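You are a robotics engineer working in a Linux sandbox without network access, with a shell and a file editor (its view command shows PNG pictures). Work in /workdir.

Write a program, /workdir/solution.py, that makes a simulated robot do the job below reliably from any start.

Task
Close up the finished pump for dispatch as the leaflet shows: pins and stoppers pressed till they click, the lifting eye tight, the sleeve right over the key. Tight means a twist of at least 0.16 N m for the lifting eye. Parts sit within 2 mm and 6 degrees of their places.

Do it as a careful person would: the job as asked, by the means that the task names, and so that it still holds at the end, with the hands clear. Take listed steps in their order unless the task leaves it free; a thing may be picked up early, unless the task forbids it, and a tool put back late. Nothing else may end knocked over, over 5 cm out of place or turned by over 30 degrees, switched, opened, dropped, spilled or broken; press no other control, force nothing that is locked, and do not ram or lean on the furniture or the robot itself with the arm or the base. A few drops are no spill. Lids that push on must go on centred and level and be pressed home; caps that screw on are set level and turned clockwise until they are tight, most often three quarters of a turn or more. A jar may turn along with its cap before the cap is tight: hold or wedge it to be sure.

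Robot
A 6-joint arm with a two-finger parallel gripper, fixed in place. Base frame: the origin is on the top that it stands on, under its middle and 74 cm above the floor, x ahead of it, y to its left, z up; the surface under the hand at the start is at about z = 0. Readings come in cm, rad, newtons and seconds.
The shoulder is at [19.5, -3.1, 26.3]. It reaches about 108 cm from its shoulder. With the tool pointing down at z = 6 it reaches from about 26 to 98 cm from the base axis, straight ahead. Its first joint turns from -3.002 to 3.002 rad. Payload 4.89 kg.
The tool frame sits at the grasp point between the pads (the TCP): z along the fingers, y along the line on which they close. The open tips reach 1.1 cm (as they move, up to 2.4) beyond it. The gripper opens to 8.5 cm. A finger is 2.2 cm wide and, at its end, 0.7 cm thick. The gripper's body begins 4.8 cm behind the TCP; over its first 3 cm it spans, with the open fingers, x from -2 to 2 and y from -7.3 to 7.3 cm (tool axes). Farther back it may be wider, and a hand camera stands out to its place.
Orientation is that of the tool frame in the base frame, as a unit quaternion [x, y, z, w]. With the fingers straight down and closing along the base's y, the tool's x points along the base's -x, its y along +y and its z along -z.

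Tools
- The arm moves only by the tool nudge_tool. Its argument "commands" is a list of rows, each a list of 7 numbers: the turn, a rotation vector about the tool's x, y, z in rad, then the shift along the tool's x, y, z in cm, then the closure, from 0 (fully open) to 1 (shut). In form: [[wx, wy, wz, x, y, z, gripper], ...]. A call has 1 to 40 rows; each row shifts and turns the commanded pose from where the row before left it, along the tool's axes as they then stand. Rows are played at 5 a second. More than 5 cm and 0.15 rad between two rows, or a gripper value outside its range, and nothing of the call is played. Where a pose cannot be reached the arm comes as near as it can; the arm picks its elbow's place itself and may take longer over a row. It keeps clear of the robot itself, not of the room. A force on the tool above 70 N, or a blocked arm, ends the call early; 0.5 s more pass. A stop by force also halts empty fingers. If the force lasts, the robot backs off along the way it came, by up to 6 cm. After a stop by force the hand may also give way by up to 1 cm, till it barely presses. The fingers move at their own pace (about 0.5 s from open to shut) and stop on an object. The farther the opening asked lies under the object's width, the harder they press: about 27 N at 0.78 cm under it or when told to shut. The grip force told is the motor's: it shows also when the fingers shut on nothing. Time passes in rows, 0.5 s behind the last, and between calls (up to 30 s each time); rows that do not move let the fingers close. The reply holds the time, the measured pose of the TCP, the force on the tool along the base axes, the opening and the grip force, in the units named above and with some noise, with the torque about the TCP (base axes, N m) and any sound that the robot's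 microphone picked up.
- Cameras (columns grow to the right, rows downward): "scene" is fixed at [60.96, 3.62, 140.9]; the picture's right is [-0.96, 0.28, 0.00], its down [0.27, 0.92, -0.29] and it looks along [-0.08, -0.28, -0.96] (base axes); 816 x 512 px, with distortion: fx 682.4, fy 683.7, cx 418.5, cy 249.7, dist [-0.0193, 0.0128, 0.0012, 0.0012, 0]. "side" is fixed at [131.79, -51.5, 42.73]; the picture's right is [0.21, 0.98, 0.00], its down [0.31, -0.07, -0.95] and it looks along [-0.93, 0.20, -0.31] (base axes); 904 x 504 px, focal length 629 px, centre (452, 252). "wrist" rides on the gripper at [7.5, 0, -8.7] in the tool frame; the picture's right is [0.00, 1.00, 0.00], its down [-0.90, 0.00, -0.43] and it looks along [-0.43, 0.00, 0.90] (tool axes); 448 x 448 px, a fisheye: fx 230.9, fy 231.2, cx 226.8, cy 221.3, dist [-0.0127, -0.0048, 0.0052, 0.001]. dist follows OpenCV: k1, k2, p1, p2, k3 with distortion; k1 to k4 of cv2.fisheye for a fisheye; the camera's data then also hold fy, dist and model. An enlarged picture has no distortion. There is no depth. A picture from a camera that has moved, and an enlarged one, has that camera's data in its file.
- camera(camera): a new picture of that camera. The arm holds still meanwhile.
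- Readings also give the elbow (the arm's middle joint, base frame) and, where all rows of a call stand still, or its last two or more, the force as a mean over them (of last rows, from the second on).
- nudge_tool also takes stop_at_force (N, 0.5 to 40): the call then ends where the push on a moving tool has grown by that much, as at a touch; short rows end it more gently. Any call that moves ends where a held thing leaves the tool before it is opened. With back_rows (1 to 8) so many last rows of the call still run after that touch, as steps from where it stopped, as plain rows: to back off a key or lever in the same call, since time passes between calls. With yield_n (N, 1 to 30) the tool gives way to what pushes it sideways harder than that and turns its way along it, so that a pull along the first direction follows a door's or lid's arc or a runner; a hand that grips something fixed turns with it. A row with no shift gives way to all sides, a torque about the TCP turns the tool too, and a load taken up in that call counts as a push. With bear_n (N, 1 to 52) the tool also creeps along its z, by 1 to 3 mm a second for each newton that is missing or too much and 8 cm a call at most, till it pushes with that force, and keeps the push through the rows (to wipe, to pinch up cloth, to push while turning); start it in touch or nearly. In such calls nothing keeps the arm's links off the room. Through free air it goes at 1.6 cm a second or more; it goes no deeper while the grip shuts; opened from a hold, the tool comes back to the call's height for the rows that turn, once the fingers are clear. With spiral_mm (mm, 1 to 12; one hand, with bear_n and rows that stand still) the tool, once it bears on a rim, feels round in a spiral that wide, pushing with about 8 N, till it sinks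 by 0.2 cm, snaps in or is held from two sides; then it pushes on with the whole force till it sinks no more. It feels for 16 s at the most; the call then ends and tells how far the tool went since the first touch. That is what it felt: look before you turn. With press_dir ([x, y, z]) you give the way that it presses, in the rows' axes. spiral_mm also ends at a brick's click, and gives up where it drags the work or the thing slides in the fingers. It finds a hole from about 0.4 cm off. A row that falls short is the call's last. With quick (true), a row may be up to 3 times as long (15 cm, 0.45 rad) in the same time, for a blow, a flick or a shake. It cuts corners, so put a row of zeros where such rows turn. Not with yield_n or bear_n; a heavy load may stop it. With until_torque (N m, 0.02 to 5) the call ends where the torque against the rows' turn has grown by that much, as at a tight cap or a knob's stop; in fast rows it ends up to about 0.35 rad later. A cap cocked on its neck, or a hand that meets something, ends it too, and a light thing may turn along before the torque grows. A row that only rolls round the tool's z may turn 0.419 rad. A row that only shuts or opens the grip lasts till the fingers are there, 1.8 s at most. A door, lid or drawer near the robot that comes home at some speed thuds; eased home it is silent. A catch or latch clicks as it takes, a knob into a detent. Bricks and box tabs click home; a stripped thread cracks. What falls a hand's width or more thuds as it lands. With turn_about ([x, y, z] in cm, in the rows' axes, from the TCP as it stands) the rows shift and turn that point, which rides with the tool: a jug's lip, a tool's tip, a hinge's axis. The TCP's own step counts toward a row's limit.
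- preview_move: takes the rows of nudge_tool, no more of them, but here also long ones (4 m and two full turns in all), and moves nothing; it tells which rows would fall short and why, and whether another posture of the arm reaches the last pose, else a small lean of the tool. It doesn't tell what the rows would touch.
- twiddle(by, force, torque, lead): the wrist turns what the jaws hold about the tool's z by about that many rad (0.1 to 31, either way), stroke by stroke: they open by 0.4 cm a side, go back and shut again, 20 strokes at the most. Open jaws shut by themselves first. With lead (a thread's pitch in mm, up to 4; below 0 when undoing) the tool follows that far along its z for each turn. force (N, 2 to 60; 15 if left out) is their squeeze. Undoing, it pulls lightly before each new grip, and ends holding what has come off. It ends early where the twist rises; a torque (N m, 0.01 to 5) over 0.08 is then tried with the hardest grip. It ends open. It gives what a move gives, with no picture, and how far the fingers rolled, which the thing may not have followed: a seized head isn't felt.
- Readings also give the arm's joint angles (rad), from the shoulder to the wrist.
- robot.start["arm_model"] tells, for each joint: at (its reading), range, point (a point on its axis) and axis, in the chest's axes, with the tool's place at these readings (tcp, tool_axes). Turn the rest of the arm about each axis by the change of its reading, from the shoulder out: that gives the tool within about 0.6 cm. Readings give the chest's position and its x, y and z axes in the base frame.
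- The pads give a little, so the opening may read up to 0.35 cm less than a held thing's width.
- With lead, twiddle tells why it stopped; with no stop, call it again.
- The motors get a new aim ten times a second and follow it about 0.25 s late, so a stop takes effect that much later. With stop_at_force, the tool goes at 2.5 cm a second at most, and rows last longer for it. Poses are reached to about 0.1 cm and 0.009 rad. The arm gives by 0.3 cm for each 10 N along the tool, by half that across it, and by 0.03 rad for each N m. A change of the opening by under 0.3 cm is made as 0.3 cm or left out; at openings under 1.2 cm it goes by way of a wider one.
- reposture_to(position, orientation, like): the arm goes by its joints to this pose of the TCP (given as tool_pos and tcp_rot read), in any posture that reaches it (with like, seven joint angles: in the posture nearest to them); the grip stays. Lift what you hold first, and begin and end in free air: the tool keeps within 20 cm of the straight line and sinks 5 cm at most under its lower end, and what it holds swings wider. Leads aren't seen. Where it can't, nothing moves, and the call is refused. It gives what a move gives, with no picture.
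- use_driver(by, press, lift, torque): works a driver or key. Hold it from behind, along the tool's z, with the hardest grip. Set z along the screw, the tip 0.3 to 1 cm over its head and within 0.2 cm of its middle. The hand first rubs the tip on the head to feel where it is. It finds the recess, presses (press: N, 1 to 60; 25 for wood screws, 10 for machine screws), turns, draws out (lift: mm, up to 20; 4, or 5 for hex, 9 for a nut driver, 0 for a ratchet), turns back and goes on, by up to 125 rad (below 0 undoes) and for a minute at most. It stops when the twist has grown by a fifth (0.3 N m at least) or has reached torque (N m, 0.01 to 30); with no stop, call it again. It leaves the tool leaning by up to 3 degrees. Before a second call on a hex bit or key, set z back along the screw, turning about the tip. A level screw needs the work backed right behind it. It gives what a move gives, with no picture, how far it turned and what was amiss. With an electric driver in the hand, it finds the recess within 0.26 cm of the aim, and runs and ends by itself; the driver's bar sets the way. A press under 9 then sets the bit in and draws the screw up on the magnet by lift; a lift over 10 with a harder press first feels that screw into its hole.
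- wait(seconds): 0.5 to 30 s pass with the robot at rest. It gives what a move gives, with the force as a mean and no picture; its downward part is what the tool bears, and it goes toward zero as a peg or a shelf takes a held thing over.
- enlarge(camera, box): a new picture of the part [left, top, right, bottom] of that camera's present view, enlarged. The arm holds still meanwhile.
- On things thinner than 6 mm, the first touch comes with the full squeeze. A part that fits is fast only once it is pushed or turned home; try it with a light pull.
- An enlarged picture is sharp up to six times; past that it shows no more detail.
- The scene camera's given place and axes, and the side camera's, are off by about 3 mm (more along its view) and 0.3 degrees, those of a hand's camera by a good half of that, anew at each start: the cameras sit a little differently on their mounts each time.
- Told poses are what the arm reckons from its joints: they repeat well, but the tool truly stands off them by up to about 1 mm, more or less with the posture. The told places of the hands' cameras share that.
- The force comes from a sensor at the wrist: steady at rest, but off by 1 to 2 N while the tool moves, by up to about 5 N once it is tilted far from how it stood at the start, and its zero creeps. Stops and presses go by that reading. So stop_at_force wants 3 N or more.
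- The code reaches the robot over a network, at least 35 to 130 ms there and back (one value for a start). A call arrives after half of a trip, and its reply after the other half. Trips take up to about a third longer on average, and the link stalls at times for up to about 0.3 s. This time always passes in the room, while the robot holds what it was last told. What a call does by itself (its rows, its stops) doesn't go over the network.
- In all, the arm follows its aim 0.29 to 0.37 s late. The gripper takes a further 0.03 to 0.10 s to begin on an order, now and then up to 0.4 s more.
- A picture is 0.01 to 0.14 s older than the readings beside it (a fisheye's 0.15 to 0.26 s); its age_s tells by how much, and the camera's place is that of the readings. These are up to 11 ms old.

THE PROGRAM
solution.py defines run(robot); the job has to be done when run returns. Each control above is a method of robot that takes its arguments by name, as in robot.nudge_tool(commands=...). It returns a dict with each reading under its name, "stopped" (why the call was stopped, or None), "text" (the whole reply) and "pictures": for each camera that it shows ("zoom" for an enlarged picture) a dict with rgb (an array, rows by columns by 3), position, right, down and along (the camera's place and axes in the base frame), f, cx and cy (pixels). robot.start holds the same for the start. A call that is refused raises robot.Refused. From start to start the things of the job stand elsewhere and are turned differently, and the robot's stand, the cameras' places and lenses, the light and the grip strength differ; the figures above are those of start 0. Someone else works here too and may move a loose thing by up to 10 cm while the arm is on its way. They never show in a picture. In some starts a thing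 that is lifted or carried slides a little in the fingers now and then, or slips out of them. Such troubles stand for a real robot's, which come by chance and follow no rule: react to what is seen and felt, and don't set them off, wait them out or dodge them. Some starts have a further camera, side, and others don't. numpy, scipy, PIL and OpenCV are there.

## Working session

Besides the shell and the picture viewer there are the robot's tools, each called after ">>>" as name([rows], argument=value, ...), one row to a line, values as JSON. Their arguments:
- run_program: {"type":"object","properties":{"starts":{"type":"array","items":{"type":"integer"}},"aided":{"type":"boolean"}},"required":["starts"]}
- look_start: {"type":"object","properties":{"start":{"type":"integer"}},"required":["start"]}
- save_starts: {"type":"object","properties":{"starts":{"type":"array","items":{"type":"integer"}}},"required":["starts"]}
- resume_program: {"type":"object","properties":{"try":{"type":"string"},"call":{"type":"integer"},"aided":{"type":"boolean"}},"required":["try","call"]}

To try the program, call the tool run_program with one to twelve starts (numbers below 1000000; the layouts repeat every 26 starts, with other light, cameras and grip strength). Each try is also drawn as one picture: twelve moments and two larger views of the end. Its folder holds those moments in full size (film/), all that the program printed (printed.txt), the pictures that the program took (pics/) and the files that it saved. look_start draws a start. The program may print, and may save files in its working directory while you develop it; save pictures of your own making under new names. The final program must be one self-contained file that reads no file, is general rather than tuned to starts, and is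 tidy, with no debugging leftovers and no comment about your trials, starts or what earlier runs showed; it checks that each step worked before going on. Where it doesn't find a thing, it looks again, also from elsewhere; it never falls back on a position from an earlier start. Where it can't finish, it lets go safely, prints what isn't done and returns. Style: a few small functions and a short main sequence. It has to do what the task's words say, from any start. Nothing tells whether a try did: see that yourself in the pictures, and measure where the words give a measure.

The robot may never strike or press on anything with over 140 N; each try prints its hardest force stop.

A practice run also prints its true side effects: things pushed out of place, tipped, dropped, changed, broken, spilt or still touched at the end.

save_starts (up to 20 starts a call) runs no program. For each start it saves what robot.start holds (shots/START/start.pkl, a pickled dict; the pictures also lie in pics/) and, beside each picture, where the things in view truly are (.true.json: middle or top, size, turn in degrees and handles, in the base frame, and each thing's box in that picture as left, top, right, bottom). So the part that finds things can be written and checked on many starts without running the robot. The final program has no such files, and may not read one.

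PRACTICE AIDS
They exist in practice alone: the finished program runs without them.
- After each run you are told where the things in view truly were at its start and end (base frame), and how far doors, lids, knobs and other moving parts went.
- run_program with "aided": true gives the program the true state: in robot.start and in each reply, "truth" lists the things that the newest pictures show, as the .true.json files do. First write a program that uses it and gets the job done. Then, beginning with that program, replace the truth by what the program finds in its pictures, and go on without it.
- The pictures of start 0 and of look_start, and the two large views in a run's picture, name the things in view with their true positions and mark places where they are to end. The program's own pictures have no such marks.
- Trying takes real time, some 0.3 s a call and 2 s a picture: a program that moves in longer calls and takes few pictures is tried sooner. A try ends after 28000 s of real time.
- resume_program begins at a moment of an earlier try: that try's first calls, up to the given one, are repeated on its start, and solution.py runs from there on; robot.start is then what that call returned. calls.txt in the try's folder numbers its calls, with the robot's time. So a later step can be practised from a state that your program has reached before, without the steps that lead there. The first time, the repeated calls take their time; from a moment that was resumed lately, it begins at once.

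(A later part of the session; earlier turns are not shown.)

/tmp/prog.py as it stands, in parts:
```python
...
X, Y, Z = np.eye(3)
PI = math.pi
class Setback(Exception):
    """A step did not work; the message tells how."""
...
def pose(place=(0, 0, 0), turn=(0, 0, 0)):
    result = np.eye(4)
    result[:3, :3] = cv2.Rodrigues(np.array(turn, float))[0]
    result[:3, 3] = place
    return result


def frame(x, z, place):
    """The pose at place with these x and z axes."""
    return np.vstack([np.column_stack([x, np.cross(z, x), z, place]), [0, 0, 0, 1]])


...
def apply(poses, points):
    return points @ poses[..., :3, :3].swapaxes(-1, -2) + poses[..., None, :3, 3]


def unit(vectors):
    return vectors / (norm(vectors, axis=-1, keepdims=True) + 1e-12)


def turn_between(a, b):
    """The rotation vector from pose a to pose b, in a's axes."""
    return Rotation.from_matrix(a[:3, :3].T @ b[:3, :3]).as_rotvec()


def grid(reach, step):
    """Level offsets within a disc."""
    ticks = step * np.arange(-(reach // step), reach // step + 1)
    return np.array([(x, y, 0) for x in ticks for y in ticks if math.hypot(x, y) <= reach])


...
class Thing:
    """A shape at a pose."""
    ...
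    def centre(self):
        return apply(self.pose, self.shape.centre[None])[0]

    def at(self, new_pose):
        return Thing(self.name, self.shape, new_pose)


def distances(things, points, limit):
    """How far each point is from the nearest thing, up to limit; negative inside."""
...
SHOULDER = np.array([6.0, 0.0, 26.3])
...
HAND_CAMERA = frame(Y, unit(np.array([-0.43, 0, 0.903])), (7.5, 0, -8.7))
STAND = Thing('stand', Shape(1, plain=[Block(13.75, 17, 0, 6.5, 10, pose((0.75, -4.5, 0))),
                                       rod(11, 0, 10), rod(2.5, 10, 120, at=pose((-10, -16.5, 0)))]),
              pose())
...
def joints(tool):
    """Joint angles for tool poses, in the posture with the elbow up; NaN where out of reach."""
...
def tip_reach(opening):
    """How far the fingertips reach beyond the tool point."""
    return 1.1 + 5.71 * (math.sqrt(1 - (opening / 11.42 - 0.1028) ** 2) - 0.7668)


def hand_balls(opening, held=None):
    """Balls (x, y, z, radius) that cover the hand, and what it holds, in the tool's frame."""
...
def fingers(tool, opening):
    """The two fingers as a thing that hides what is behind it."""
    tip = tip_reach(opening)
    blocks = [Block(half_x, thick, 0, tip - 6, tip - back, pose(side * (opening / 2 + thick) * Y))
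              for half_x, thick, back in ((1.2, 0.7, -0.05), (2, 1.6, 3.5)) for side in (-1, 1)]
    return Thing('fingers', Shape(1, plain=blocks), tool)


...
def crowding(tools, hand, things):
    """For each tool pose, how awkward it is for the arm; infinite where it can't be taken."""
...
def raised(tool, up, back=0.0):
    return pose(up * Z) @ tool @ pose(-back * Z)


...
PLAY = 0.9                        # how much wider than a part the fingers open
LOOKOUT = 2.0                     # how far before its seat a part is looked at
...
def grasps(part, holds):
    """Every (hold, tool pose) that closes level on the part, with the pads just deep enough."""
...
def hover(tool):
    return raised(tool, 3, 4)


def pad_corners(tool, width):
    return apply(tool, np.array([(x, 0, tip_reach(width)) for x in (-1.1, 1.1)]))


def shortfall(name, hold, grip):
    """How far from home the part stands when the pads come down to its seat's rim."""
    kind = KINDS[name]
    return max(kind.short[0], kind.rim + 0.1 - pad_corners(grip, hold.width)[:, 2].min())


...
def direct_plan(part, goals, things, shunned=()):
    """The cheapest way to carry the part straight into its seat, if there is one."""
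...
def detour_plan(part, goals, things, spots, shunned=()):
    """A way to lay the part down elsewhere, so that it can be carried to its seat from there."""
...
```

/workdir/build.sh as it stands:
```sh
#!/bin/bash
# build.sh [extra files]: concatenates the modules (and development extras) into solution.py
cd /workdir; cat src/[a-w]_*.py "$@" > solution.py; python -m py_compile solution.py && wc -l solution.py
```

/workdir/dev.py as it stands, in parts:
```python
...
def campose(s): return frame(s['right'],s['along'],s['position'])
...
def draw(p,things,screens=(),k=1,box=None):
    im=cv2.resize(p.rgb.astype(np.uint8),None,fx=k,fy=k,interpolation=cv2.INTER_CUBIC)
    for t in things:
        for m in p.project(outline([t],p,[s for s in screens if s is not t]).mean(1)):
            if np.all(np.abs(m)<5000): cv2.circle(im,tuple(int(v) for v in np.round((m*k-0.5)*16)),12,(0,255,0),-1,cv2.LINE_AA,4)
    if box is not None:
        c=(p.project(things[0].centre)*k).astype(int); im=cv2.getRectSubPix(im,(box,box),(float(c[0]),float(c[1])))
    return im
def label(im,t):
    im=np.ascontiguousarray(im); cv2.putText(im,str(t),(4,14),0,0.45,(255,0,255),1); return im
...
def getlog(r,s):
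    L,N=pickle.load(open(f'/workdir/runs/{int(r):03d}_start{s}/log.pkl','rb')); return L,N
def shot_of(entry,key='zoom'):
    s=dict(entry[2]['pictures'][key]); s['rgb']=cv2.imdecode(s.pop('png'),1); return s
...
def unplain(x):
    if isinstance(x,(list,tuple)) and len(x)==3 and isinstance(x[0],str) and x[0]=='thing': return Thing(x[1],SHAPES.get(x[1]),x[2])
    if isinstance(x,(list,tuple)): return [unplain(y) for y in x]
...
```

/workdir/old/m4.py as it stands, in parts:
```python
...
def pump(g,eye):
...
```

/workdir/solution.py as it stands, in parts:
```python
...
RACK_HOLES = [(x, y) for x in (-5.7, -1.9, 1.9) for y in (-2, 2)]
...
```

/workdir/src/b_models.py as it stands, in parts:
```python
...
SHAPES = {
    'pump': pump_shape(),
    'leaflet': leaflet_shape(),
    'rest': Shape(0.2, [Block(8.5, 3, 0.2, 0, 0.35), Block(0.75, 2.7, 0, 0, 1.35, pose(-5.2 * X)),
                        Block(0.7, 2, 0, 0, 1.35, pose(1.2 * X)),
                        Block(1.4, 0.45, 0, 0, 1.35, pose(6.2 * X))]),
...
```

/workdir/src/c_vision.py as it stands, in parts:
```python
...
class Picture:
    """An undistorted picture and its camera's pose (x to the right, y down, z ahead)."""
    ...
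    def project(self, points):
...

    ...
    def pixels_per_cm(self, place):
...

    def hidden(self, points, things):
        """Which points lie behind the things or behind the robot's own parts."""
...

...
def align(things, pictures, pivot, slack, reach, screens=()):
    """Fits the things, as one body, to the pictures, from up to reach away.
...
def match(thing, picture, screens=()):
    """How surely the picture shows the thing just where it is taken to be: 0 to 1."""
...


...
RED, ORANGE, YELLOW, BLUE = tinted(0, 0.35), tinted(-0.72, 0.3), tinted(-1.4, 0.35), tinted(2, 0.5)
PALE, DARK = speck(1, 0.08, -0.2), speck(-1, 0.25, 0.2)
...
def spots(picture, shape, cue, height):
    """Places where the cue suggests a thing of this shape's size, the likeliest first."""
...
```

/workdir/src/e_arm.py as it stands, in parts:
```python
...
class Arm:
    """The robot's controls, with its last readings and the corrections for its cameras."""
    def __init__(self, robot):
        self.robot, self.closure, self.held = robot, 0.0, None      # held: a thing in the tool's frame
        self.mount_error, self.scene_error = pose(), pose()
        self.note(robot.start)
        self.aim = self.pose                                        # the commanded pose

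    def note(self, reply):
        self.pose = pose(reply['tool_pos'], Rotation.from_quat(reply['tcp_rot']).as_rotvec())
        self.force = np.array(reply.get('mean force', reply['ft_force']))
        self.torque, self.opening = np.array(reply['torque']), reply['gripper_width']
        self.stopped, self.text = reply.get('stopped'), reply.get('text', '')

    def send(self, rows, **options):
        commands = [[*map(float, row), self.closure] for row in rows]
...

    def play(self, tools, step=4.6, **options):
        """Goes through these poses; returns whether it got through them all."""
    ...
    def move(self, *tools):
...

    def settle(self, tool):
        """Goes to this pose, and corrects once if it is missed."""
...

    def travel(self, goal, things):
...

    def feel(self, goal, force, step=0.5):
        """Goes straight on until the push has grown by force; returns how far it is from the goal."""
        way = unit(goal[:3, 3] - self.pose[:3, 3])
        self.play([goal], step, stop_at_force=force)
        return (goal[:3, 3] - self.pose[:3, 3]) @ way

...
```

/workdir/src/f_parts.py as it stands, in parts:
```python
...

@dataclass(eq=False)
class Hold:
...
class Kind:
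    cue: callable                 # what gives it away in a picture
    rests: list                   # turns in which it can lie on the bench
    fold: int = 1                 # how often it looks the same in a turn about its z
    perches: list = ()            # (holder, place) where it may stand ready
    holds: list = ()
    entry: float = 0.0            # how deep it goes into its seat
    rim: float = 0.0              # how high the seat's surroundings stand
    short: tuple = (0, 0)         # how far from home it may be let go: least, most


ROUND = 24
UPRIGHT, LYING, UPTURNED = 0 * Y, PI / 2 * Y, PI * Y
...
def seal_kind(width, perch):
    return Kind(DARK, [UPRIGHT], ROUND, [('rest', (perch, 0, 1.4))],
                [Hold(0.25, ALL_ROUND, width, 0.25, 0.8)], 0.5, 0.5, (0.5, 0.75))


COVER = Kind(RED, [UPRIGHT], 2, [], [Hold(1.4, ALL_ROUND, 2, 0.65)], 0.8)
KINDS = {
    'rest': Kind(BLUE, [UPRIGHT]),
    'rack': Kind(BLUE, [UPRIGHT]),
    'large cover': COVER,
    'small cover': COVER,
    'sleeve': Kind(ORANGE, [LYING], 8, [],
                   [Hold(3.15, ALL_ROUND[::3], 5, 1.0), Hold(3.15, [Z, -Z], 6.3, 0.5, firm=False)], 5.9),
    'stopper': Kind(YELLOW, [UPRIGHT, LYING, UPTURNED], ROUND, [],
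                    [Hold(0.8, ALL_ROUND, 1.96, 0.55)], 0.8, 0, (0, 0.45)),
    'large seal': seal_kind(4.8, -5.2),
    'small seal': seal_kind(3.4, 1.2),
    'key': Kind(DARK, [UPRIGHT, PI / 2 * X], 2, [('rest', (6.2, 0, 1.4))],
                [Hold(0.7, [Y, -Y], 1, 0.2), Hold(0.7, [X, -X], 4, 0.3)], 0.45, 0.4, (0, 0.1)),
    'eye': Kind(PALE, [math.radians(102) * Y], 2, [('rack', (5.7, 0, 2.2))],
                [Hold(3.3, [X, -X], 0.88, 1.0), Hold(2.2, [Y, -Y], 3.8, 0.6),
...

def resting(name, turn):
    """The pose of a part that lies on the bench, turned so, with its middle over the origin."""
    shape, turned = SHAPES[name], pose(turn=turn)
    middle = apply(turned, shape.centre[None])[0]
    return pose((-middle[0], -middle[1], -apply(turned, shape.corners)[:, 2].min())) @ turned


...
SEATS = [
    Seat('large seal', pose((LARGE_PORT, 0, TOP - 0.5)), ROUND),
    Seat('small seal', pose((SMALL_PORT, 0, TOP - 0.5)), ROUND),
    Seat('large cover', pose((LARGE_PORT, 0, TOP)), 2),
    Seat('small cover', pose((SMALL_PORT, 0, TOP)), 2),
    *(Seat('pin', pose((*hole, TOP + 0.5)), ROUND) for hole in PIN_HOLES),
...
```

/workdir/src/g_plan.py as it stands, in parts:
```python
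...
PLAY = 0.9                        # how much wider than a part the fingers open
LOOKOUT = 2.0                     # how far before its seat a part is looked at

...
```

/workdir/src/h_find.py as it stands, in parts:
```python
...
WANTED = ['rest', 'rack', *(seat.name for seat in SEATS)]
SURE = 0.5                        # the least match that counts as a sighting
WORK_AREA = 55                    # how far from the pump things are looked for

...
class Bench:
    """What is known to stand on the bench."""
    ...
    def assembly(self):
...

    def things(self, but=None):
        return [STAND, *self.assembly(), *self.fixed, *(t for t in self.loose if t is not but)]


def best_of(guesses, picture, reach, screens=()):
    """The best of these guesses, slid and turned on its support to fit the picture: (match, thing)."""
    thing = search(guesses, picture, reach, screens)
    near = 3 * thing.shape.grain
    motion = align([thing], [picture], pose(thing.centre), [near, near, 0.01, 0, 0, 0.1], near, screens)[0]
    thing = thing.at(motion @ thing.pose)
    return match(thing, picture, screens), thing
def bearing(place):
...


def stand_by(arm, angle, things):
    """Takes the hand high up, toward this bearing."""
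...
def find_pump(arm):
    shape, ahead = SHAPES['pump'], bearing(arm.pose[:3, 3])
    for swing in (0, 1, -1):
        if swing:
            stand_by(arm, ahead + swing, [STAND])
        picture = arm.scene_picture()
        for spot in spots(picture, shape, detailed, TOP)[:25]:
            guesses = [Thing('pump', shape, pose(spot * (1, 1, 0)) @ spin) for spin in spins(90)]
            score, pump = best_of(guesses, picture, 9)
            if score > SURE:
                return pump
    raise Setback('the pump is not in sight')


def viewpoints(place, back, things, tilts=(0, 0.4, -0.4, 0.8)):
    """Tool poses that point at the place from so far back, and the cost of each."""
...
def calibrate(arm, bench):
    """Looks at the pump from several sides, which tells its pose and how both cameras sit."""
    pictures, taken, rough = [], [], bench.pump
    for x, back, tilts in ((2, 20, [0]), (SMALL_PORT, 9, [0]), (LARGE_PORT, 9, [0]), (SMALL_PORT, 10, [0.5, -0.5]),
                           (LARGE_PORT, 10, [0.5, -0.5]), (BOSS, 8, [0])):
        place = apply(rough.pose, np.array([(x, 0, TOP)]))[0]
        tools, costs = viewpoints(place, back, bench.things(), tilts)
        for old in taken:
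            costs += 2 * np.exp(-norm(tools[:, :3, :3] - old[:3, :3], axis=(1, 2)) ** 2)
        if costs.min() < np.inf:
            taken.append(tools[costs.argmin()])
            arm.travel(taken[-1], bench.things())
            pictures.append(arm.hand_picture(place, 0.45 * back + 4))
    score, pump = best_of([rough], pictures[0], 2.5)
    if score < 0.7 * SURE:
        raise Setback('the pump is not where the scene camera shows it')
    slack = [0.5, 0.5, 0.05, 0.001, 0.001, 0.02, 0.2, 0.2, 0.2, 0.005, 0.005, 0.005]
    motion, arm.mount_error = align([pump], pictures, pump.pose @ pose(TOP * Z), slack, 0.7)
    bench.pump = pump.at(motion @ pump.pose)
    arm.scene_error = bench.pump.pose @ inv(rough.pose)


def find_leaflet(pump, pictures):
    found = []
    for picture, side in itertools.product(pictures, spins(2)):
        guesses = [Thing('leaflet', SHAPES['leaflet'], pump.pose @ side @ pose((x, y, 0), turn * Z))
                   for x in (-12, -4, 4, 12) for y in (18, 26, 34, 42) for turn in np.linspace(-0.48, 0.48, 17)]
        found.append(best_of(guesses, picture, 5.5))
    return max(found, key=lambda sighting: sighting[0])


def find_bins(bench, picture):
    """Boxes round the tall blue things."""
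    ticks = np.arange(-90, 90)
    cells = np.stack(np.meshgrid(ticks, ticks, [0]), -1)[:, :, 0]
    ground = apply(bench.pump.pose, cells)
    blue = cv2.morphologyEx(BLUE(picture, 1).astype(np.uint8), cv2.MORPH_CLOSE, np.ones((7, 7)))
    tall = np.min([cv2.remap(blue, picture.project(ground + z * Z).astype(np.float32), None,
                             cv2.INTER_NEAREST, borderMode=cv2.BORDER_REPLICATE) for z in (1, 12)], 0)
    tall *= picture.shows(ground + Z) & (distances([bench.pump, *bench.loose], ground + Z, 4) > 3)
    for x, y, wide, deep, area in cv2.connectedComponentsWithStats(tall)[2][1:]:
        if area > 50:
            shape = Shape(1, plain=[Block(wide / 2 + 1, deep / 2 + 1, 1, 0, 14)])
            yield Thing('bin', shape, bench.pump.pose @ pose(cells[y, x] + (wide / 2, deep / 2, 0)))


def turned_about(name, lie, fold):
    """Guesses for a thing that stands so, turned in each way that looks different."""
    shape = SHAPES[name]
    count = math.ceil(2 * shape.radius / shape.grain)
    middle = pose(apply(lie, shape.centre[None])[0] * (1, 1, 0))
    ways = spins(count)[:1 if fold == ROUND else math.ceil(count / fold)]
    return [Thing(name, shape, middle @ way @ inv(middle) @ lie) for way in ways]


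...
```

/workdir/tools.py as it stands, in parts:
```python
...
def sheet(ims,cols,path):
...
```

```bash
cd /workdir; export OPENBLAS_NUM_THREADS=1; python - <<'E'
p='src/e_arm.py'; s=open(p).read()
a=s.index("    def feel(")
s=s[:a]+'''    def feel(self, goal, force, step=0.1):
        """Goes straight on until the push has grown by force; returns how far it is from the goal."""
        way = unit(goal[:3, 3] - self.pose[:3, 3])
        self.play([goal], step, stop_at_force=force)
        return (goal[:3, 3] - self.pose[:3, 3]) @ way

    def grip(self, opening):
        self.closure = float(np.clip(1 - opening / 8.5, 0, 1))
        self.send([np.zeros(6)])

    def enlarge(self, camera, middle, half_height):
        size = np.array(self.robot.start['pictures'][camera]['rgb'].shape[1::-1])
        half = size / 2 * np.clip(2 * half_height / size[1], 1 / 6, 1)
        middle = np.clip(middle, half, size - half)
        box = [*map(float, middle - half), *map(float, middle + half)]
        shot = self.robot.enlarge(camera=camera, box=box)['pictures']['zoom']
        return shot, frame(shot['right'], shot['along'], shot['position'])

    def scene_picture(self, place=np.zeros(3), reach=1000):
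        """A picture from the scene camera of what lies within reach of place."""
        lens = self.robot.start['pictures']['scene']
        whole = Picture(lens, self.scene_error @ frame(lens['right'], lens['along'], lens['position']))
        shot, told = self.enlarge('scene', whole.project(place), reach * whole.pixels_per_cm(place))
        return Picture(shot, self.scene_error @ told)

    def hand_picture(self, place, reach):
        """A picture from the hand's camera of what lies within reach of place."""
        lens = self.robot.start['pictures']['wrist']
        way = apply(inv(self.pose @ HAND_CAMERA), place[None])[0]
        middle = (lens['cx'], lens['cy']) + lens['f'] * unit(way[:2]) * math.acos(unit(way)[2])
        shot, told = self.enlarge('wrist', middle, lens['f'] * min(0.8, math.atan(reach / norm(way))))
        return Picture(shot, told @ self.mount_error, [fingers(self.pose, self.opening)])
'''
s=s.replace("""        self.mount_error, self.scene_error = pose(), pose()
""","""        self.mount_error, self.scene_error, self.clicks = pose(), pose(), 0
""")
s=s.replace("""reply.get('text', '')
""","""reply.get('text', '')
        self.clicks += 'snap' in self.text or 'click' in self.text
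""")
open(p,'w').write(s)

p='src/f_parts.py'; s=open(p).read()
s=s.replace("""    rests: list ""","""    sure: float                   # the least match that counts as a sighting
    rests: list """)
s=s.replace("Kind(DARK, [UPRIGHT], ROUND","Kind(DARK, 0.7, [UPRIGHT], ROUND").replace("Kind(RED, ","Kind(RED, 0.65, ").replace("Kind(BLUE, ","Kind(BLUE, 0.5, ").replace("Kind(ORANGE, ","Kind(ORANGE, 0.55, ").replace("Kind(YELLOW, ","Kind(YELLOW, 0.55, ").replace("'key': Kind(DARK, ","'key': Kind(DARK, 0.55, ").replace("Kind(PALE, ","Kind(PALE, 0.42, ")
a=s.index("    'large seal': seal_kind"); b=s.index("    'eye': Kind"); c=s.index("}\n\n\ndef resting")
s=s[:a]+s[b:c]+s[a:b]+s[c:]
open(p,'w').write(s)

p='src/h_find.py'; s=open(p).read()
s=s.replace("SURE = 0.5                        # the least match that counts as a sighting\n","")
s=s.replace("score > SURE","score > 0.45").replace("score < 0.7 * SURE","score < 0.35")
s=s.replace('''        return [STAND, *self.assembly(), *self.fixed, *(t for t in self.loose if t is not but)]
''','''        return [STAND, *self.assembly(), *self.fixed, *(t for t in self.loose if t is not but)]

    def lacks(self, name):
        return sum(thing.name == name for thing in self.loose + self.fitted) < WANTED.count(name)

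    def is_free(self, place):
        parts = [thing for thing in self.loose if KINDS[thing.name].holds]
        return all(norm(part.centre - place) > min(2.5, 0.7 * part.shape.radius) for part in parts)
''')
a=s.index("def find_leaflet("); b=s.index("def find_bins(")
s=s[:a]+'''def find_leaflet(pump, picture):
    """The leaflet, which stands alongside the pump, or None."""
    guesses = [Thing('leaflet', SHAPES['leaflet'], pump.pose @ side @ pose((x, y, 0), turn * Z))
               for side in spins(2) for x in (-12, -4, 4, 12) for y in (18, 26, 34, 42)
               for turn in np.linspace(-0.48, 0.48, 17)]
    return best_of(guesses, picture, 5.5)


'''+s[b:]
a=s.index("def turned_about(")
s=s[:a]+'''def turned_about(thing):
    """The thing, turned on the spot in each way that looks different."""
    fold = KINDS[thing.name].fold if abs(thing.pose[2, 2]) > 0.99 else 1
    count = 2 * math.ceil(thing.shape.radius / thing.shape.grain)
    ways = spins(count)[:1 if fold == ROUND else count // fold]
    return [thing.at(pose(thing.centre) @ way @ pose(-thing.centre) @ thing.pose) for way in ways]


def sightings(name, picture, bench):
    """Where things of this name seem to be, as (match, thing): on their holders, then on the bench."""
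    kind, shape, known = KINDS[name], SHAPES[name], bench.things()
    perched = [Thing(name, shape, holder.pose @ pose(place))
               for holder in bench.loose for holder_name, place in kind.perches if holder.name == holder_name]
    yield [best_of(turned_about(thing), picture, 0.4, known) for thing in perched]
    places = spots(picture, shape, kind.cue, 1)
    places = places[~picture.hidden(places * (1, 1, 0.2), known)]
    yield [best_of([guess for turn in kind.rests for guess in turned_about(
        Thing(name, shape, pose(place * (1, 1, 0)) @ resting(name, turn)))], picture, 0.7 * shape.radius, known)
        for place in places if norm(place - bench.pump.centre) < WORK_AREA and bench.is_free(place)]


def confirm(rough, picture, bench):
    """Adds the thing to the bench if this closer picture bears it out, either way round."""
    known, guesses = bench.things(), turned_about(rough)
    thing = best_of(guesses, picture, 0.6, known)[1]
    flipped = thing.at(pose(thing.centre, PI * Z) @ pose(-thing.centre) @ thing.pose)
    score, thing = max((best_of([way], picture, 0, known) for way in (thing, flipped)), key=lambda s: s[0])
    note('confirm', thing.name, score, thing.centre, thing=thing)  #DEV
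    if score > KINDS[thing.name].sure:
        bench.loose.append(thing)
        bench.ground.append(thing.centre[:2])


def views(arm, bench):
    """Ever more views of the bench as (camera, place, reach): the scene camera's, then the hand's."""
    places = apply(bench.pump.pose, np.array(sorted(grid(WORK_AREA, 24), key=lambda p: abs(p) @ (1, 3, 0))))
    for side in (1.3, -1.3):
        stand_by(arm, bearing(bench.pump.centre) + side, bench.things())
        yield arm.scene_picture, places[0], 1000
        yield from [(arm.scene_picture, thing.centre, thing.shape.radius + 1)
                    for thing in bench.loose if not KINDS[thing.name].holds]
        yield from [(arm.scene_picture, place, 20) for place in places]
    for place in places:
        tools, costs = viewpoints(place, 26, bench.things())
        if costs.min() < np.inf:
            arm.travel(tools[costs.argmin()], bench.things())
            yield arm.hand_picture, place, 17


def survey(arm, bench):
    """Finds the holders, and all the parts that aren't fitted yet, afresh."""
    bench.loose = []
    for camera, place, reach in views(arm, bench):
        picture = camera(place, reach)
        for name in KINDS:
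            sharp = SHAPES[name].grain * picture.pixels_per_cm(place) > 0.6
            batches = sightings(name, picture, bench)
            while sharp and bench.lacks(name) and (batch := next(batches, None)) is not None:
                for score, rough in sorted(batch, key=lambda sighting: -sighting[0]):
                    if score > 0.75 * KINDS[name].sure and bench.lacks(name) and bench.is_free(rough.centre):
                        confirm(rough, camera(rough.centre, rough.shape.radius + 1), bench)
        if not any(map(bench.lacks, KINDS)):
            return


def take_stock(arm):
    """Learns where everything stands."""
    bench = Bench(find_pump(arm))
    sighted = []
    for side in (1.3, -1.3):
        stand_by(arm, bearing(bench.pump.centre) + side, bench.things())
        picture = arm.scene_picture()
        sighted.append((*find_leaflet(bench.pump, picture), picture))
        if sighted[-1][0] > 0.4:
            break
    score, leaflet, picture = max(sighted, key=lambda sighting: sighting[0])
    note('leaflet', score, leaflet.pose[:3, 3], thing=leaflet)  #DEV
    bench.fixed = [leaflet]
    calibrate(arm, bench)
    leaflet.pose = arm.scene_error @ leaflet.pose
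    note('pump', bench.pump.pose[:3, 3], arm.mount_error[:3, 3], pump=bench.pump, mount=arm.mount_error, scene=arm.scene_error)  #DEV
    survey(arm, bench)
    bench.fixed += find_bins(bench, picture)
    return bench
'''
open(p,'w').write(s)
E
cat > src/i_skills.py <<'E'


# ---------------------------------------------------------------- handling the parts

def free_spots(bench, part):
    """A few places on the bench, within easy reach, with much room round them."""
    places = apply(bench.pump.pose, grid(WORK_AREA, 2)) * (1, 1, 0)
    hull = cv2.convexHull(np.float32(bench.ground))
    inside = np.array([cv2.pointPolygonTest(hull, (x, y), True) for x, y, _ in places])
    room = np.minimum(distances(bench.things(but=part), places + 0.3 * Z, 10), inside + part.shape.radius + 2)
    merit = room - 0.25 * (abs(norm((places - SHOULDER)[:, :2], axis=1) - 60) - 12).clip(0)
    merit[(room < part.shape.radius + 1) | (inside < 0)] = -np.inf
    chosen = []
    while merit.max() > -np.inf and len(chosen) < 4:
        chosen.append(places[merit.argmax()])
        merit[norm(places - chosen[-1], axis=1) < 8] = -np.inf
    return chosen


def choose(bench, seat, shunned):
    """The part that is easiest to bring to this seat, and the plan for it."""
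    goals = bench.pump.pose @ seat.pose @ spins(seat.fold)
    parts = [part for part in bench.loose if part.name == seat.name]
    options = [(part, direct_plan(part, goals, bench.things(but=part), shunned)) for part in parts]
    if not any(plan and plan.cost < 7 for _, plan in options):
        options += [(part, detour_plan(part, goals, bench.things(but=part), free_spots(bench, part), shunned))
                    for part in parts]
    options = [(part, plan) for part, plan in options if plan]
    if not options:
        raise Setback(f'no {seat.name} is to be had')
    return min(options, key=lambda option: option[1].cost)


def pick_up(arm, bench, part, plan):
    hold = plan.hold
    arm.grip(hold.width + PLAY)
    arm.travel(hover(part.pose @ plan.grip), bench.things())
    picture = arm.hand_picture(part.centre, part.shape.radius + 1.2)
    score, seen = best_of([part], picture, 0.6, bench.things(but=part))
    note('hover', part.name, score, seen.centre - part.centre, thing=seen, tool=arm.pose, w=arm.opening)  #DEV
    if score < 0.8 * KINDS[part.name].sure:
        raise Setback(f'the {part.name} is not where it was')
    part.pose = seen.pose
    tool = part.pose @ plan.grip
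    arm.settle(raised(tool, 0.8, 1))
    if arm.feel(tool, 5, 0.2) > 0.2:
        raise Setback(f'the fingers met something beside the {part.name}')
    arm.grip(hold.width - hold.squeeze)
    note('gripped', arm.opening, hold.width, (inv(tool) @ arm.pose)[:3, 3])  #DEV
    if not is_holding(arm, hold):
        raise Setback(f'the fingers missed the {part.name}')
    arm.held = part.at(inv(arm.pose) @ part.pose)
    arm.held.pose[1, 3] = inv(plan.grip)[1, 3]
    bench.loose.remove(part)
    arm.move(raised(arm.pose, 3.5))


def is_holding(arm, hold):
    return hold.soft or abs(arm.opening - hold.width) < 0.4


def let_go(arm, hold):
    """Opens the fingers and draws back; returns the part that was held."""
    part, arm.held = arm.held.at(arm.pose @ arm.held.pose), None
    arm.grip(hold.width + PLAY)
    arm.move(raised(arm.pose, 1, 1.3), hover(arm.pose))
    return part


def lay_down(arm, bench, hold, lie):
    tool = lie @ inv(arm.held.pose)
    tool = raised(tool, max(0, 0.1 - pad_corners(tool, hold.width)[:, 2].min()))
    arm.travel(raised(tool, 3), bench.things())
    if not is_holding(arm, hold):
        raise Setback(f'the {arm.held.name} slipped out')
    arm.move(raised(tool, 1))
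    arm.feel(tool, 4)
    bench.loose.append(let_go(arm, hold).at(lie))


def seat_in_view(bench, picture, place, screens):
    """The pump's pose as this picture shows it near the place."""
    slack = [0.1, 0.1, 0.1, 0.002, 0.002, 0.005]
    return align(bench.assembly(), [picture], pose(place), slack, 0.3, screens)[0] @ bench.pump.pose


def line_up(arm, bench, hold, goal):
    """Looks at the held part before its seat: corrects its pose in the hand and returns the seat's."""
    part = arm.held.at(arm.pose @ arm.held.pose)
    picture = arm.hand_picture((part.centre + goal[:3, 3]) / 2, part.shape.radius + 3)
    pump_pose = seat_in_view(bench, picture, goal[:3, 3], [part])
    pads = arm.pose @ pose((tip_reach(hold.width) - 0.5) * Z)
    motion = align([part], [picture], pads, [0.2, 0.03, 0.1, 0.02, 0.1, 0.04], 0.35, bench.assembly())[0]
    part.pose = motion @ part.pose
    score = match(part, picture, bench.assembly())
    note('line', part.name, score, 'hand', (inv(pads) @ motion @ pads)[:3, 3], turn_between(pads, motion @ pads), 'pump', (pump_pose @ inv(bench.pump.pose) @ goal)[:3, 3] - goal[:3, 3], thing=part, pump=pump_pose, tool=arm.pose, w=arm.opening)  #DEV
    if not is_holding(arm, hold) or score < 0.3:
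        raise Setback(f'the {part.name} slipped in the fingers')
    arm.held.pose = inv(arm.pose) @ part.pose
    return pump_pose @ inv(bench.pump.pose) @ goal


def set_in(arm, bench, hold, goal):
    """Brings the held part into its seat, as far as the fingers can take it."""
    kind = KINDS[arm.held.name]

    def tool_at(out):
        return goal @ pose(out * Z) @ inv(arm.held.pose)

    arm.travel(tool_at(kind.entry + LOOKOUT), bench.things())
    for _ in range(3):
        goal = line_up(arm, bench, hold, goal)
        short = shortfall(arm.held.name, hold, inv(arm.held.pose))
        arm.settle(tool_at(kind.entry + 0.4))
        out = short + arm.feel(tool_at(short), 4)
        note('in', out, short, arm.force, arm.stopped, (inv(goal) @ arm.pose @ arm.held.pose)[:3, 3])  #DEV
        if out < max(kind.caught, short + 0.15):
            if kind.push:
                out = short - 0.4 + arm.feel(tool_at(short - 0.4), kind.push)
                note('push', out, arm.force, arm.stopped, arm.clicks)  #DEV
            return
        arm.move(tool_at(kind.entry + 0.8))
    raise Setback(f'the {arm.held.name} does not go in')


def press(arm, bench, part):
    """Presses a pin or a stopper with the shut fingertips until it clicks."""
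    top = apply(part.pose, part.shape.corners.max(0) * Z[None])[0]
    tools, _ = viewpoints(top, tip_reach(0), bench.things(), [0])
    costs = crowding(raised(tools, 0.1), hand_balls(0), bench.things())
    tool = tools[np.argmin(costs + 0.2 * norm(tools - arm.pose, axis=(1, 2)))]
    arm.grip(0)
    arm.travel(raised(tool, 3), [*bench.things(), part])
    arm.settle(raised(tool, 1.4))
    out = arm.feel(raised(tool, -1.2), 26) - 1.2
    note('press', out, arm.force, arm.stopped, arm.clicks)  #DEV
    arm.move(raised(tool, 2), hover(tool))


def screw_in(arm, bench, eye):
    """Turns the eye, half a turn at a time, until it is tight."""
    hold = KINDS['eye'].holds[0]
    picture = arm.hand_picture(eye.centre, eye.shape.radius + 1.5)
    score, eye = best_of(turned_about(eye), picture, 0.3, bench.assembly())
    note('eye', score, eye.pose[:3, 3], thing=eye, tool=arm.pose, w=arm.opening)  #DEV
    if score < 0.3:
        raise Setback('the eye does not stand in its hole')
    tools = np.array([tool for _, tool in grasps(eye, [hold]) if tool[2, 2] < -0.99])
    tool = tools[joints(tools)[:, 5].argmin()]
    arm.grip(5.2)
    arm.travel(raised(tool, 4), [*bench.things(), eye])
    for _ in range(24):
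        arm.settle(tool)
        arm.grip(0)
        arm.send([(0, 0, PI / 39, 0, 0, 0)] * 39, bear_n=3, until_torque=0.25)
        arm.aim, tight = arm.pose, arm.stopped
        note('stroke', arm.pose[:3, 3], arm.opening, arm.force, arm.torque, arm.text[-200:] if tight else '')  #DEV
        tool = raised(tool, arm.pose[2, 3] - tool[2, 3])
        arm.grip(5.2)
        if tight:
            arm.move(hover(arm.pose))
            return
        arm.move(tool @ pose(turn=PI / 2 * Z))
    raise Setback('the eye does not get tight')


def inspect(arm, bench, part):
    """Checks that the part sits where it belongs, and notes it as fitted."""
    picture = arm.hand_picture(part.centre, part.shape.radius + 2.5)
    pump_pose = seat_in_view(bench, picture, part.pose[:3, 3], [part])
    part.pose = pump_pose @ inv(bench.pump.pose) @ part.pose
    motion = align([part], [picture], part.pose, [0.1, 0.1, 0.1, 0.03, 0.03, 0.03], 0.3, bench.assembly())[0]
    seen = part.at(motion @ part.pose)
    score = match(seen, picture, bench.assembly())
    note('inspect', part.name, score, (inv(part.pose) @ seen.pose)[:3, 3], turn_between(part.pose, seen.pose), thing=seen, pump=pump_pose, tool=arm.pose, w=arm.opening)  #DEV
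    bench.fitted.append(seen.at(inv(pump_pose) @ seen.pose))


def fit(arm, bench, seat):
    """Fills one seat, trying anew where something goes wrong."""
    shunned = []
    for _ in range(8):
        part, plan = choose(bench, seat, shunned)
        note('PLAN', seat.name, plan.cost, plan.seated, part.centre, 'tilts', np.degrees(np.arccos(-np.array([(part.pose @ plan.grip)[2, 2], (plan.goal @ plan.grip)[2, 2]]).clip(-1, 1))).round())  #DEV
        pick_up(arm, bench, part, plan)
        if not plan.seated:
            lay_down(arm, bench, plan.hold, plan.goal)
            continue
        clicks = arm.clicks
        set_in(arm, bench, plan.hold, plan.goal)
        left = let_go(arm, plan.hold)
        part.pose = plan.goal
        if seat.name in ('pin', 'stopper') and arm.clicks == clicks:
            press(arm, bench, part)
        if seat.name == 'eye':
            screw_in(arm, bench, left)
        return inspect(arm, bench, part)


def run(robot):
    arm = Arm(robot)
    bench = take_stock(arm)
    for seat in SEATS:
        fit(arm, bench, seat)
    stand_by(arm, bearing(bench.pump.centre) + 1, bench.things())
E
python - <<'E'
p='/workdir/src/f_parts.py'; s=open(p).read()
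print(s[s.index('@dataclass'):s.index('def resting')])
E
```

```text
@dataclass(eq=False)
class Hold:
    """A way to take a part: the point between the pads and the lines along which they may close."""
    height: float                 # of that point, on the part's z
    axes: list
    width: float
    bite: float                   # how far the pads reach down past that point
    squeeze: float = 0.9
    firm: bool = True             # false if it only serves to bring the part within better reach


@dataclass
class Kind:
    cue: callable                 # what gives it away in a picture
    sure: float                   # the least match that counts as a sighting
    rests: list                   # turns in which it can lie on the bench
    fold: int = 1                 # how often it looks the same in a turn about its z
    perches: list = ()            # (holder, place) where it may stand ready
    holds: list = ()
    entry: float = 0.0            # how deep it goes into its seat
    rim: float = 0.0              # how high the seat's surroundings stand
    short: tuple = (0, 0)         # how far from home it may be let go: least, most


ROUND = 24
UPRIGHT, LYING, UPTURNED = 0 * Y, PI / 2 * Y, PI * Y
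ALL_ROUND = list(spins(ROUND)[:, :3, 1])


def slanted(axes, degrees):
    """These axes, raised and lowered toward the part's z."""
    angle = math.radians(degrees)
    return [math.cos(angle) * axis + side * math.sin(angle) * Z for axis in axes for side in (-1, 1)]


def seal_kind(width, perch):
    return Kind(DARK, 0.7, [UPRIGHT], ROUND, [('rest', (perch, 0, 1.4))],
                [Hold(0.25, ALL_ROUND, width, 0.25, 0.8)], 0.5, 0.5, (0.5, 0.75))


COVER = Kind(RED, 0.65, [UPRIGHT], 2, [], [Hold(1.4, ALL_ROUND, 2, 0.65)], 0.8)
KINDS = {
    'rest': Kind(BLUE, 0.5, [UPRIGHT]),
    'rack': Kind(BLUE, 0.5, [UPRIGHT]),
    'large cover': COVER,
    'small cover': COVER,
    'sleeve': Kind(ORANGE, 0.55, [LYING], 8, [],
                   [Hold(3.15, ALL_ROUND[::3], 5, 1.0), Hold(3.15, [Z, -Z], 6.3, 0.5, firm=False)], 5.9),
    'stopper': Kind(YELLOW, 0.55, [UPRIGHT, LYING, UPTURNED], ROUND, [],
                    [Hold(0.8, ALL_ROUND, 1.96, 0.55)], 0.8, 0, (0, 0.45)),
    'eye': Kind(PALE, 0.42, [math.radians(102) * Y], 2, [('rack', (5.7, 0, 2.2))],
                [Hold(3.3, [X, -X], 0.88, 1.0), Hold(2.2, [Y, -Y], 3.8, 0.6),
                 Hold(2.2, slanted([Y, -Y], 25), 3.8, 0.6, firm=False),
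                 Hold(1.4, [Z, -Z, *slanted([Y, -Y], 70)], 5.3, 0.6, firm=False)], 1.3, 0, (1.0, 1.0)),
    'pin': Kind(PALE, 0.42, [LYING], ROUND, [('rack', (*hole, 2.1)) for hole in RACK_HOLES],
                [Hold(0.65, ALL_ROUND, 1.4, 0.5), Hold(0.6, slanted(ALL_ROUND, 22), 1.6, 0.5, firm=False),
                 Hold(-0.2, [Z, -Z, *slanted(ALL_ROUND, 70)], 2.85, 0.5, firm=False)], 1.6, 0, (0, 1.0)),
    'large seal': seal_kind(4.8, -5.2),
    'small seal': seal_kind(3.4, 1.2),
    'key': Kind(DARK, 0.55, [UPRIGHT, PI / 2 * X], 2, [('rest', (6.2, 0, 1.4))],
                [Hold(0.7, [Y, -Y], 1, 0.2), Hold(0.7, [X, -X], 4, 0.3)], 0.45, 0.4, (0, 0.1)),
}
```

```bash
cd /workdir; export OPENBLAS_NUM_THREADS=1; python - <<'E'
p='src/f_parts.py'; s=open(p).read()
a=s.index("@dataclass(eq=False)\nclass Hold"); b=s.index("def resting")
s=s[:a]+'''@dataclass(eq=False)
class Hold:
    """A way to take a part: the point between the pads and the lines along which they may close."""
    height: float                 # of that point, on the part's z
    axes: list
    width: float
    bite: float                   # how far the pads reach down past that point
    soft: bool = False
    firm: bool = True             # false if it only serves to bring the part within better reach


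@dataclass
class Kind:
    cue: callable                 # what gives it away in a picture
    sure: float                   # the least match that counts as a sighting
    rests: list                   # turns in which it can lie on the bench
    fold: int = 1                 # how often it looks the same in a turn about its z
    holds: list = ()
    perches: list = ()            # (holder, place) where it may stand ready
    entry: float = 0.0            # how deep it goes into its seat
    caught: float = 0.0           # within this distance from home it has passed the seat's rim
    rim: float = 0.0              # how high the seat's surroundings stand
    short: tuple = (0, 0)         # how far from home it may be let go: least, most
    push: float = 0.0             # the force with which the fingers set it in


ROUND = 24
UPRIGHT, LYING, UPTURNED = 0 * Y, PI / 2 * Y, PI * Y
ALL_ROUND = list(spins(ROUND)[:, :3, 1])


def slanted(axes, degrees):
    """These axes, raised and lowered toward the part's z."""
    angle = math.radians(degrees)
    return [math.cos(angle) * axis + side * math.sin(angle) * Z for axis in axes for side in (-1, 1)]


def seal_kind(width, perch):
    return Kind(DARK, 0.7, [UPRIGHT], ROUND, [Hold(0.25, ALL_ROUND, width, 0.25, soft=True)],
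                [('rest', (perch, 0, 1.4))], entry=0.5, rim=0.5, short=(0.5, 0.75))


COVER = Kind(RED, 0.65, [UPRIGHT], 2, [Hold(1.4, ALL_ROUND, 2, 0.65)], entry=0.8, caught=0.3, push=8)
KINDS = {
    'rest': Kind(BLUE, 0.5, [UPRIGHT]),
    'rack': Kind(BLUE, 0.5, [UPRIGHT]),
    'large cover': COVER,
    'small cover': COVER,
    'sleeve': Kind(ORANGE, 0.55, [LYING], 8,
                   [Hold(3.15, ALL_ROUND[::3], 5, 1), Hold(3.15, [Z, -Z], 6.3, 0.5, firm=False)],
                   entry=5.9, caught=0.5, push=8),
    'stopper': Kind(YELLOW, 0.55, [UPRIGHT, LYING, UPTURNED], ROUND, [Hold(0.8, ALL_ROUND, 1.96, 0.55)],
                    entry=0.8, caught=0.62, short=(0, 0.45), push=10),
    'eye': Kind(PALE, 0.42, [math.radians(102) * Y], 2,
                [Hold(3.3, [X, -X], 0.88, 1), Hold(2.2, [Y, -Y], 3.8, 0.6),
                 Hold(2.2, slanted([Y, -Y], 25), 3.8, 0.6, firm=False),
                 Hold(1.4, [Z, -Z, *slanted([Y, -Y], 70)], 5.3, 0.6, firm=False)],
                [('rack', (5.7, 0, 2.2))], entry=1.3, caught=1.15, short=(0.8, 1)),
    'pin': Kind(PALE, 0.42, [LYING], ROUND,
                [Hold(0.65, ALL_ROUND, 1.4, 0.5), Hold(0.6, slanted(ALL_ROUND, 22), 1.6, 0.5, firm=False),
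                 Hold(-0.2, [Z, -Z, *slanted(ALL_ROUND, 70)], 2.85, 0.5, firm=False)],
                [('rack', (*hole, 2.1)) for hole in RACK_HOLES], entry=1.6, caught=0.95, short=(0, 0.8), push=10),
    'large seal': seal_kind(4.8, -5.2),
    'small seal': seal_kind(3.4, 1.2),
    'key': Kind(DARK, 0.55, [UPRIGHT, PI / 2 * X], 2, [Hold(0.7, [Y, -Y], 1, 0.2), Hold(0.7, [X, -X], 4, 0.3)],
                [('rest', (6.2, 0, 1.4))], entry=0.45, caught=0.2, rim=0.4, short=(0, 0.1), push=10),
}


'''+s[b:]
open(p,'w').write(s)
p='src/i_skills.py'; s=open(p).read()
s=s.replace("arm.grip(hold.width - hold.squeeze)","arm.grip(hold.width - SQUEEZE)")
open(p,'w').write(s)
p='src/g_plan.py'; s=open(p).read()
s=s.replace("LOOKOUT = 2.0 ","SQUEEZE = 0.8                     # and how much narrower they are told to shut\nLOOKOUT = 2.0 ")
open(p,'w').write(s)
E
echo "def note(*a,**k): pass" >> dev.py; ./build.sh x/log.py; python -m pyflakes solution.py 2>/dev/null | head
```

```text
1379 solution.py
```

>>> run_program(starts=[7])

```text
start 7: the program ran to its end; ended at 142 s after 67 calls; force stops 0; side effects: none; picture: runs/013_start7/film.png
truly, at the start (base frame, cm): large port seal middle [46.3, -15.4, 1.7], turned -11.0 degrees; large port cover middle [30.5, -13.1, 1.5], turned 153.0 degrees; small port seal middle [52.6, -16.6, 1.7], turned -11.0 degrees; small port cover middle [55.0, 11.5, 1.5], turned -101.0 degrees; shaft key middle [57.5, -17.6, 1.9], turned -11.0 degrees; shaft sleeve middle [33.4, 6.5, 2.5], turned -98.0 degrees; push pin middle [63.6, -14.1, 0.7], turned 84.0 degrees; push pin middle [80.4, -20.8, 1.9], turned 1.0 degrees; push pin middle [84.2, -20.7, 1.9], turned 1.0 degrees; push pin middle [79.9, -9.9, 0.7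], turned 128.0 degrees; push pin middle [69.0, -21.2, 0.7], turned -75.0 degrees; push pin middle [77.5, -0.7, 0.7], turned 131.0 degrees; dust stopper middle [71.4, 5.1, 1.1], turned 33.0 degrees; dust stopper middle [84.3, -0.3, 1.1], turned 3.0 degrees; lifting eye middle [88.0, -18.7, 3.6], turned 91.0 degrees; seal rest middle [51.4, -16.4, 0.7], turned -11.0 degrees
truly, at the end (base frame, cm): large port seal middle [46.2, -15.3, 1.7], turned -9.0 degrees; large port cover middle [30.5, -13.1, 1.5], turned 153.0 degrees; small port seal middle [52.5, -16.6, 1.7], turned -12.0 degrees; small port cover middle [55.0, 11.5, 1.5], turned -101.0 degrees; shaft key middle [57.5, -17.5, 1.9], turned -11.0 degrees; shaft sleeve middle [33.4, 6.5, 2.5], turned -98.0 degrees; push pin middle [63.6, -14.1, 0.7], turned 84.0 degrees; push pin middle [80.4, -20.8, 1.9], turned 1.0 degrees; push pin middle [84.2, -20.7, 1.9], turned 1.0 degrees; push pin middle [79.9, -9.9, 0.7], turned 128.0 degrees; push pin middle [69.0, -21.2, 0.7], turned -75.0 degrees; push pin middle [77.5, -0.7, 0.7], turned 131.0 degrees; dust stopper middle [71.4, 5.1, 1.1], turned 33.0 degrees; dust stopper middle [84.3, -0.3, 1.1], turned 3.0 degrees; lifting eye middle [88.0, -18.7, 3.6], turned 91.0 degrees; finished pump middle [55.0, -4.5, 6.6], turned 0.0 degrees
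[3] leaflet 0.748 [49.543 29.638 -0.001]
[15] pump [54.981 -4.511  0.006] [ 0.253  0.287 -0.218]
[18] confirm rest 0.634 [ 51.301 -16.355   0.681]
[19] confirm rack 0.912 [ 82.078 -18.758   1.052]
[20] confirm large cover 0.974 [ 30.472 -13.028   1.446]
[21] confirm small cover 0.975 [55.003 11.399  1.448]
[22] confirm sleeve 0.916 [33.467  6.516  2.497]
[24] confirm large seal 0.956 [ 46.222 -15.365   1.639]
[25] confirm small seal 0.956 [ 52.475 -16.588   1.639]
[26] confirm key 0.808 [ 57.314 -17.482   1.855]
[28] confirm eye 0.659 [ 87.745 -18.693   3.551]
[29] confirm pin 0.832 [ 83.991 -20.725   1.902]
[30] confirm pin 0.827 [ 80.207 -20.772   1.902]
[31] confirm pin 0.673 [79.732 -9.96   0.7  ]
[33] confirm stopper 0.904 [71.307  5.046  1.1  ]
[34] confirm pin 0.685 [ 68.873 -21.182   0.7  ]
[35] confirm pin 0.707 [ 63.487 -14.096   0.7  ]
[36] confirm pin 0.03 [56.8  10.03  0.7 ]
[38] confirm pin 0.288 [23.245 28.311  0.7  ]
[40] confirm stopper 0.919 [84.164 -0.367  1.1  ]
[41] confirm pin 0.439 [77.433 -0.724  0.7  ]
[41] PLAN large seal 0.809 True [ 46.222 -15.365   1.639] tilts [0. 0.]
[44] hover large seal 0.937 [ 0.024 -0.04   0.006]
[48] gripped 4.12 4.8 [ 0.056  0.04  -0.044]
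[51] line large seal 0.303 hand [ 0.244 -0.025 -0.044] [ 0.006 -0.172  0.002] pump [ 0.033 -0.001  0.032]
[54] in 0.874 0.826 [-0.1 -0.3  1.1] stopped in row 2: the force on the tool changed by as much as was asked; the commanded pose now lies on the row's line, as far along as the tool got [-0.001  0.027  0.873]
[57] inspect large seal 0.758 [ 0.046 -0.081  0.089] [ 0.02   0.012 -0.002]
[57] PLAN small seal 0.813 True [ 52.475 -16.588   1.639] tilts [15. 15.]
[60] hover small seal 0.939 [ 0.057 -0.046  0.008]
[64] gripped 2.67 3.4 [ 0.005 -0.033 -0.071]
[67] line small seal 0.278 hand [-0.132  0.     0.   ] [0.002 0.225 0.   ] pump [ 0.049 -0.017  0.01 ]
Traceback (most recent call last):
  File "solution.py", line 1375, in run
    _run(ROBOT)
    ~~~~^^^^^^^
  File "solution.py", line 1344, in run
    fit(arm, bench, seat)
    ~~~^^^^^^^^^^^^^^^^^^
  File "solution.py", line 1330, in fit
    set_in(arm, bench, plan.hold, plan.goal)
    ~~~~~~^^^^^^^^^^^^^^^^^^^^^^^^^^^^^^^^^^
  File "solution.py", line 1252, in set_in
    goal = line_up(arm, bench, hold, goal)
  File "solution.py", line 1238, in line_up
    raise Setback(f'the {part.name} slipped in the fingers')
<run_path>.Setback: the small seal slipped in the fingers

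calls 68 cpu 54
```

```bash
cd /workdir; export OPENBLAS_NUM_THREADS=1; cat > vw.py <<'E'
"""vw.py RUN START 'tags or call numbers' [cols] [size] : overlays of the logged pictures -> v/a.png"""
from dev import *
def pictures(r,s):
    L,N=getlog(r,s); N=unplain(N); M=E=pose()
    for i,a,k in N:
        if 'mount' in k: M,E=k['mount'],k['scene']
        if 'thing' in k and L[i][0]=='enlarge':
            sh=shot_of(L[i]); wrist=L[i][1]['camera']=='wrist'
            p=Picture(sh,campose(sh)@M if wrist else E@campose(sh),[fingers(k['tool'],k['w'])] if 'tool' in k else [])
            yield i,a,k,p
if __name__=='__main__':
    want=sys.argv[3].split(','); size=int(sys.argv[5]) if len(sys.argv)>5 else 448; ims=[]
    for s in sys.argv[2].split(','):
      for i,a,k,p in pictures(sys.argv[1],s):
        if any(w==str(i) or (not w.isdigit() and ' '.join(str(x) for x in a[:2]).startswith(w)) for w in want):
            T=[k['thing']]+([thing('pump',k['pump'])] if 'pump' in k else []); kk=size/min(p.size)
            im=draw(p,T,T,k=kk); x=(im.shape[1]-size)//2; ims.append(label(im[:size,x:x+size],f'{s}:{i} {a[0]} {a[1] if isinstance(a[1],str) else ""} {[round(float(x),2) for x in a if isinstance(x,float)][:1]}'))
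    sheet(ims,int(sys.argv[4]) if len(sys.argv)>4 else 4,'v/a.png')
E
python vw.py 13 7 hover,line,inspect,41,28,22 4
```

```text
(no output)
```

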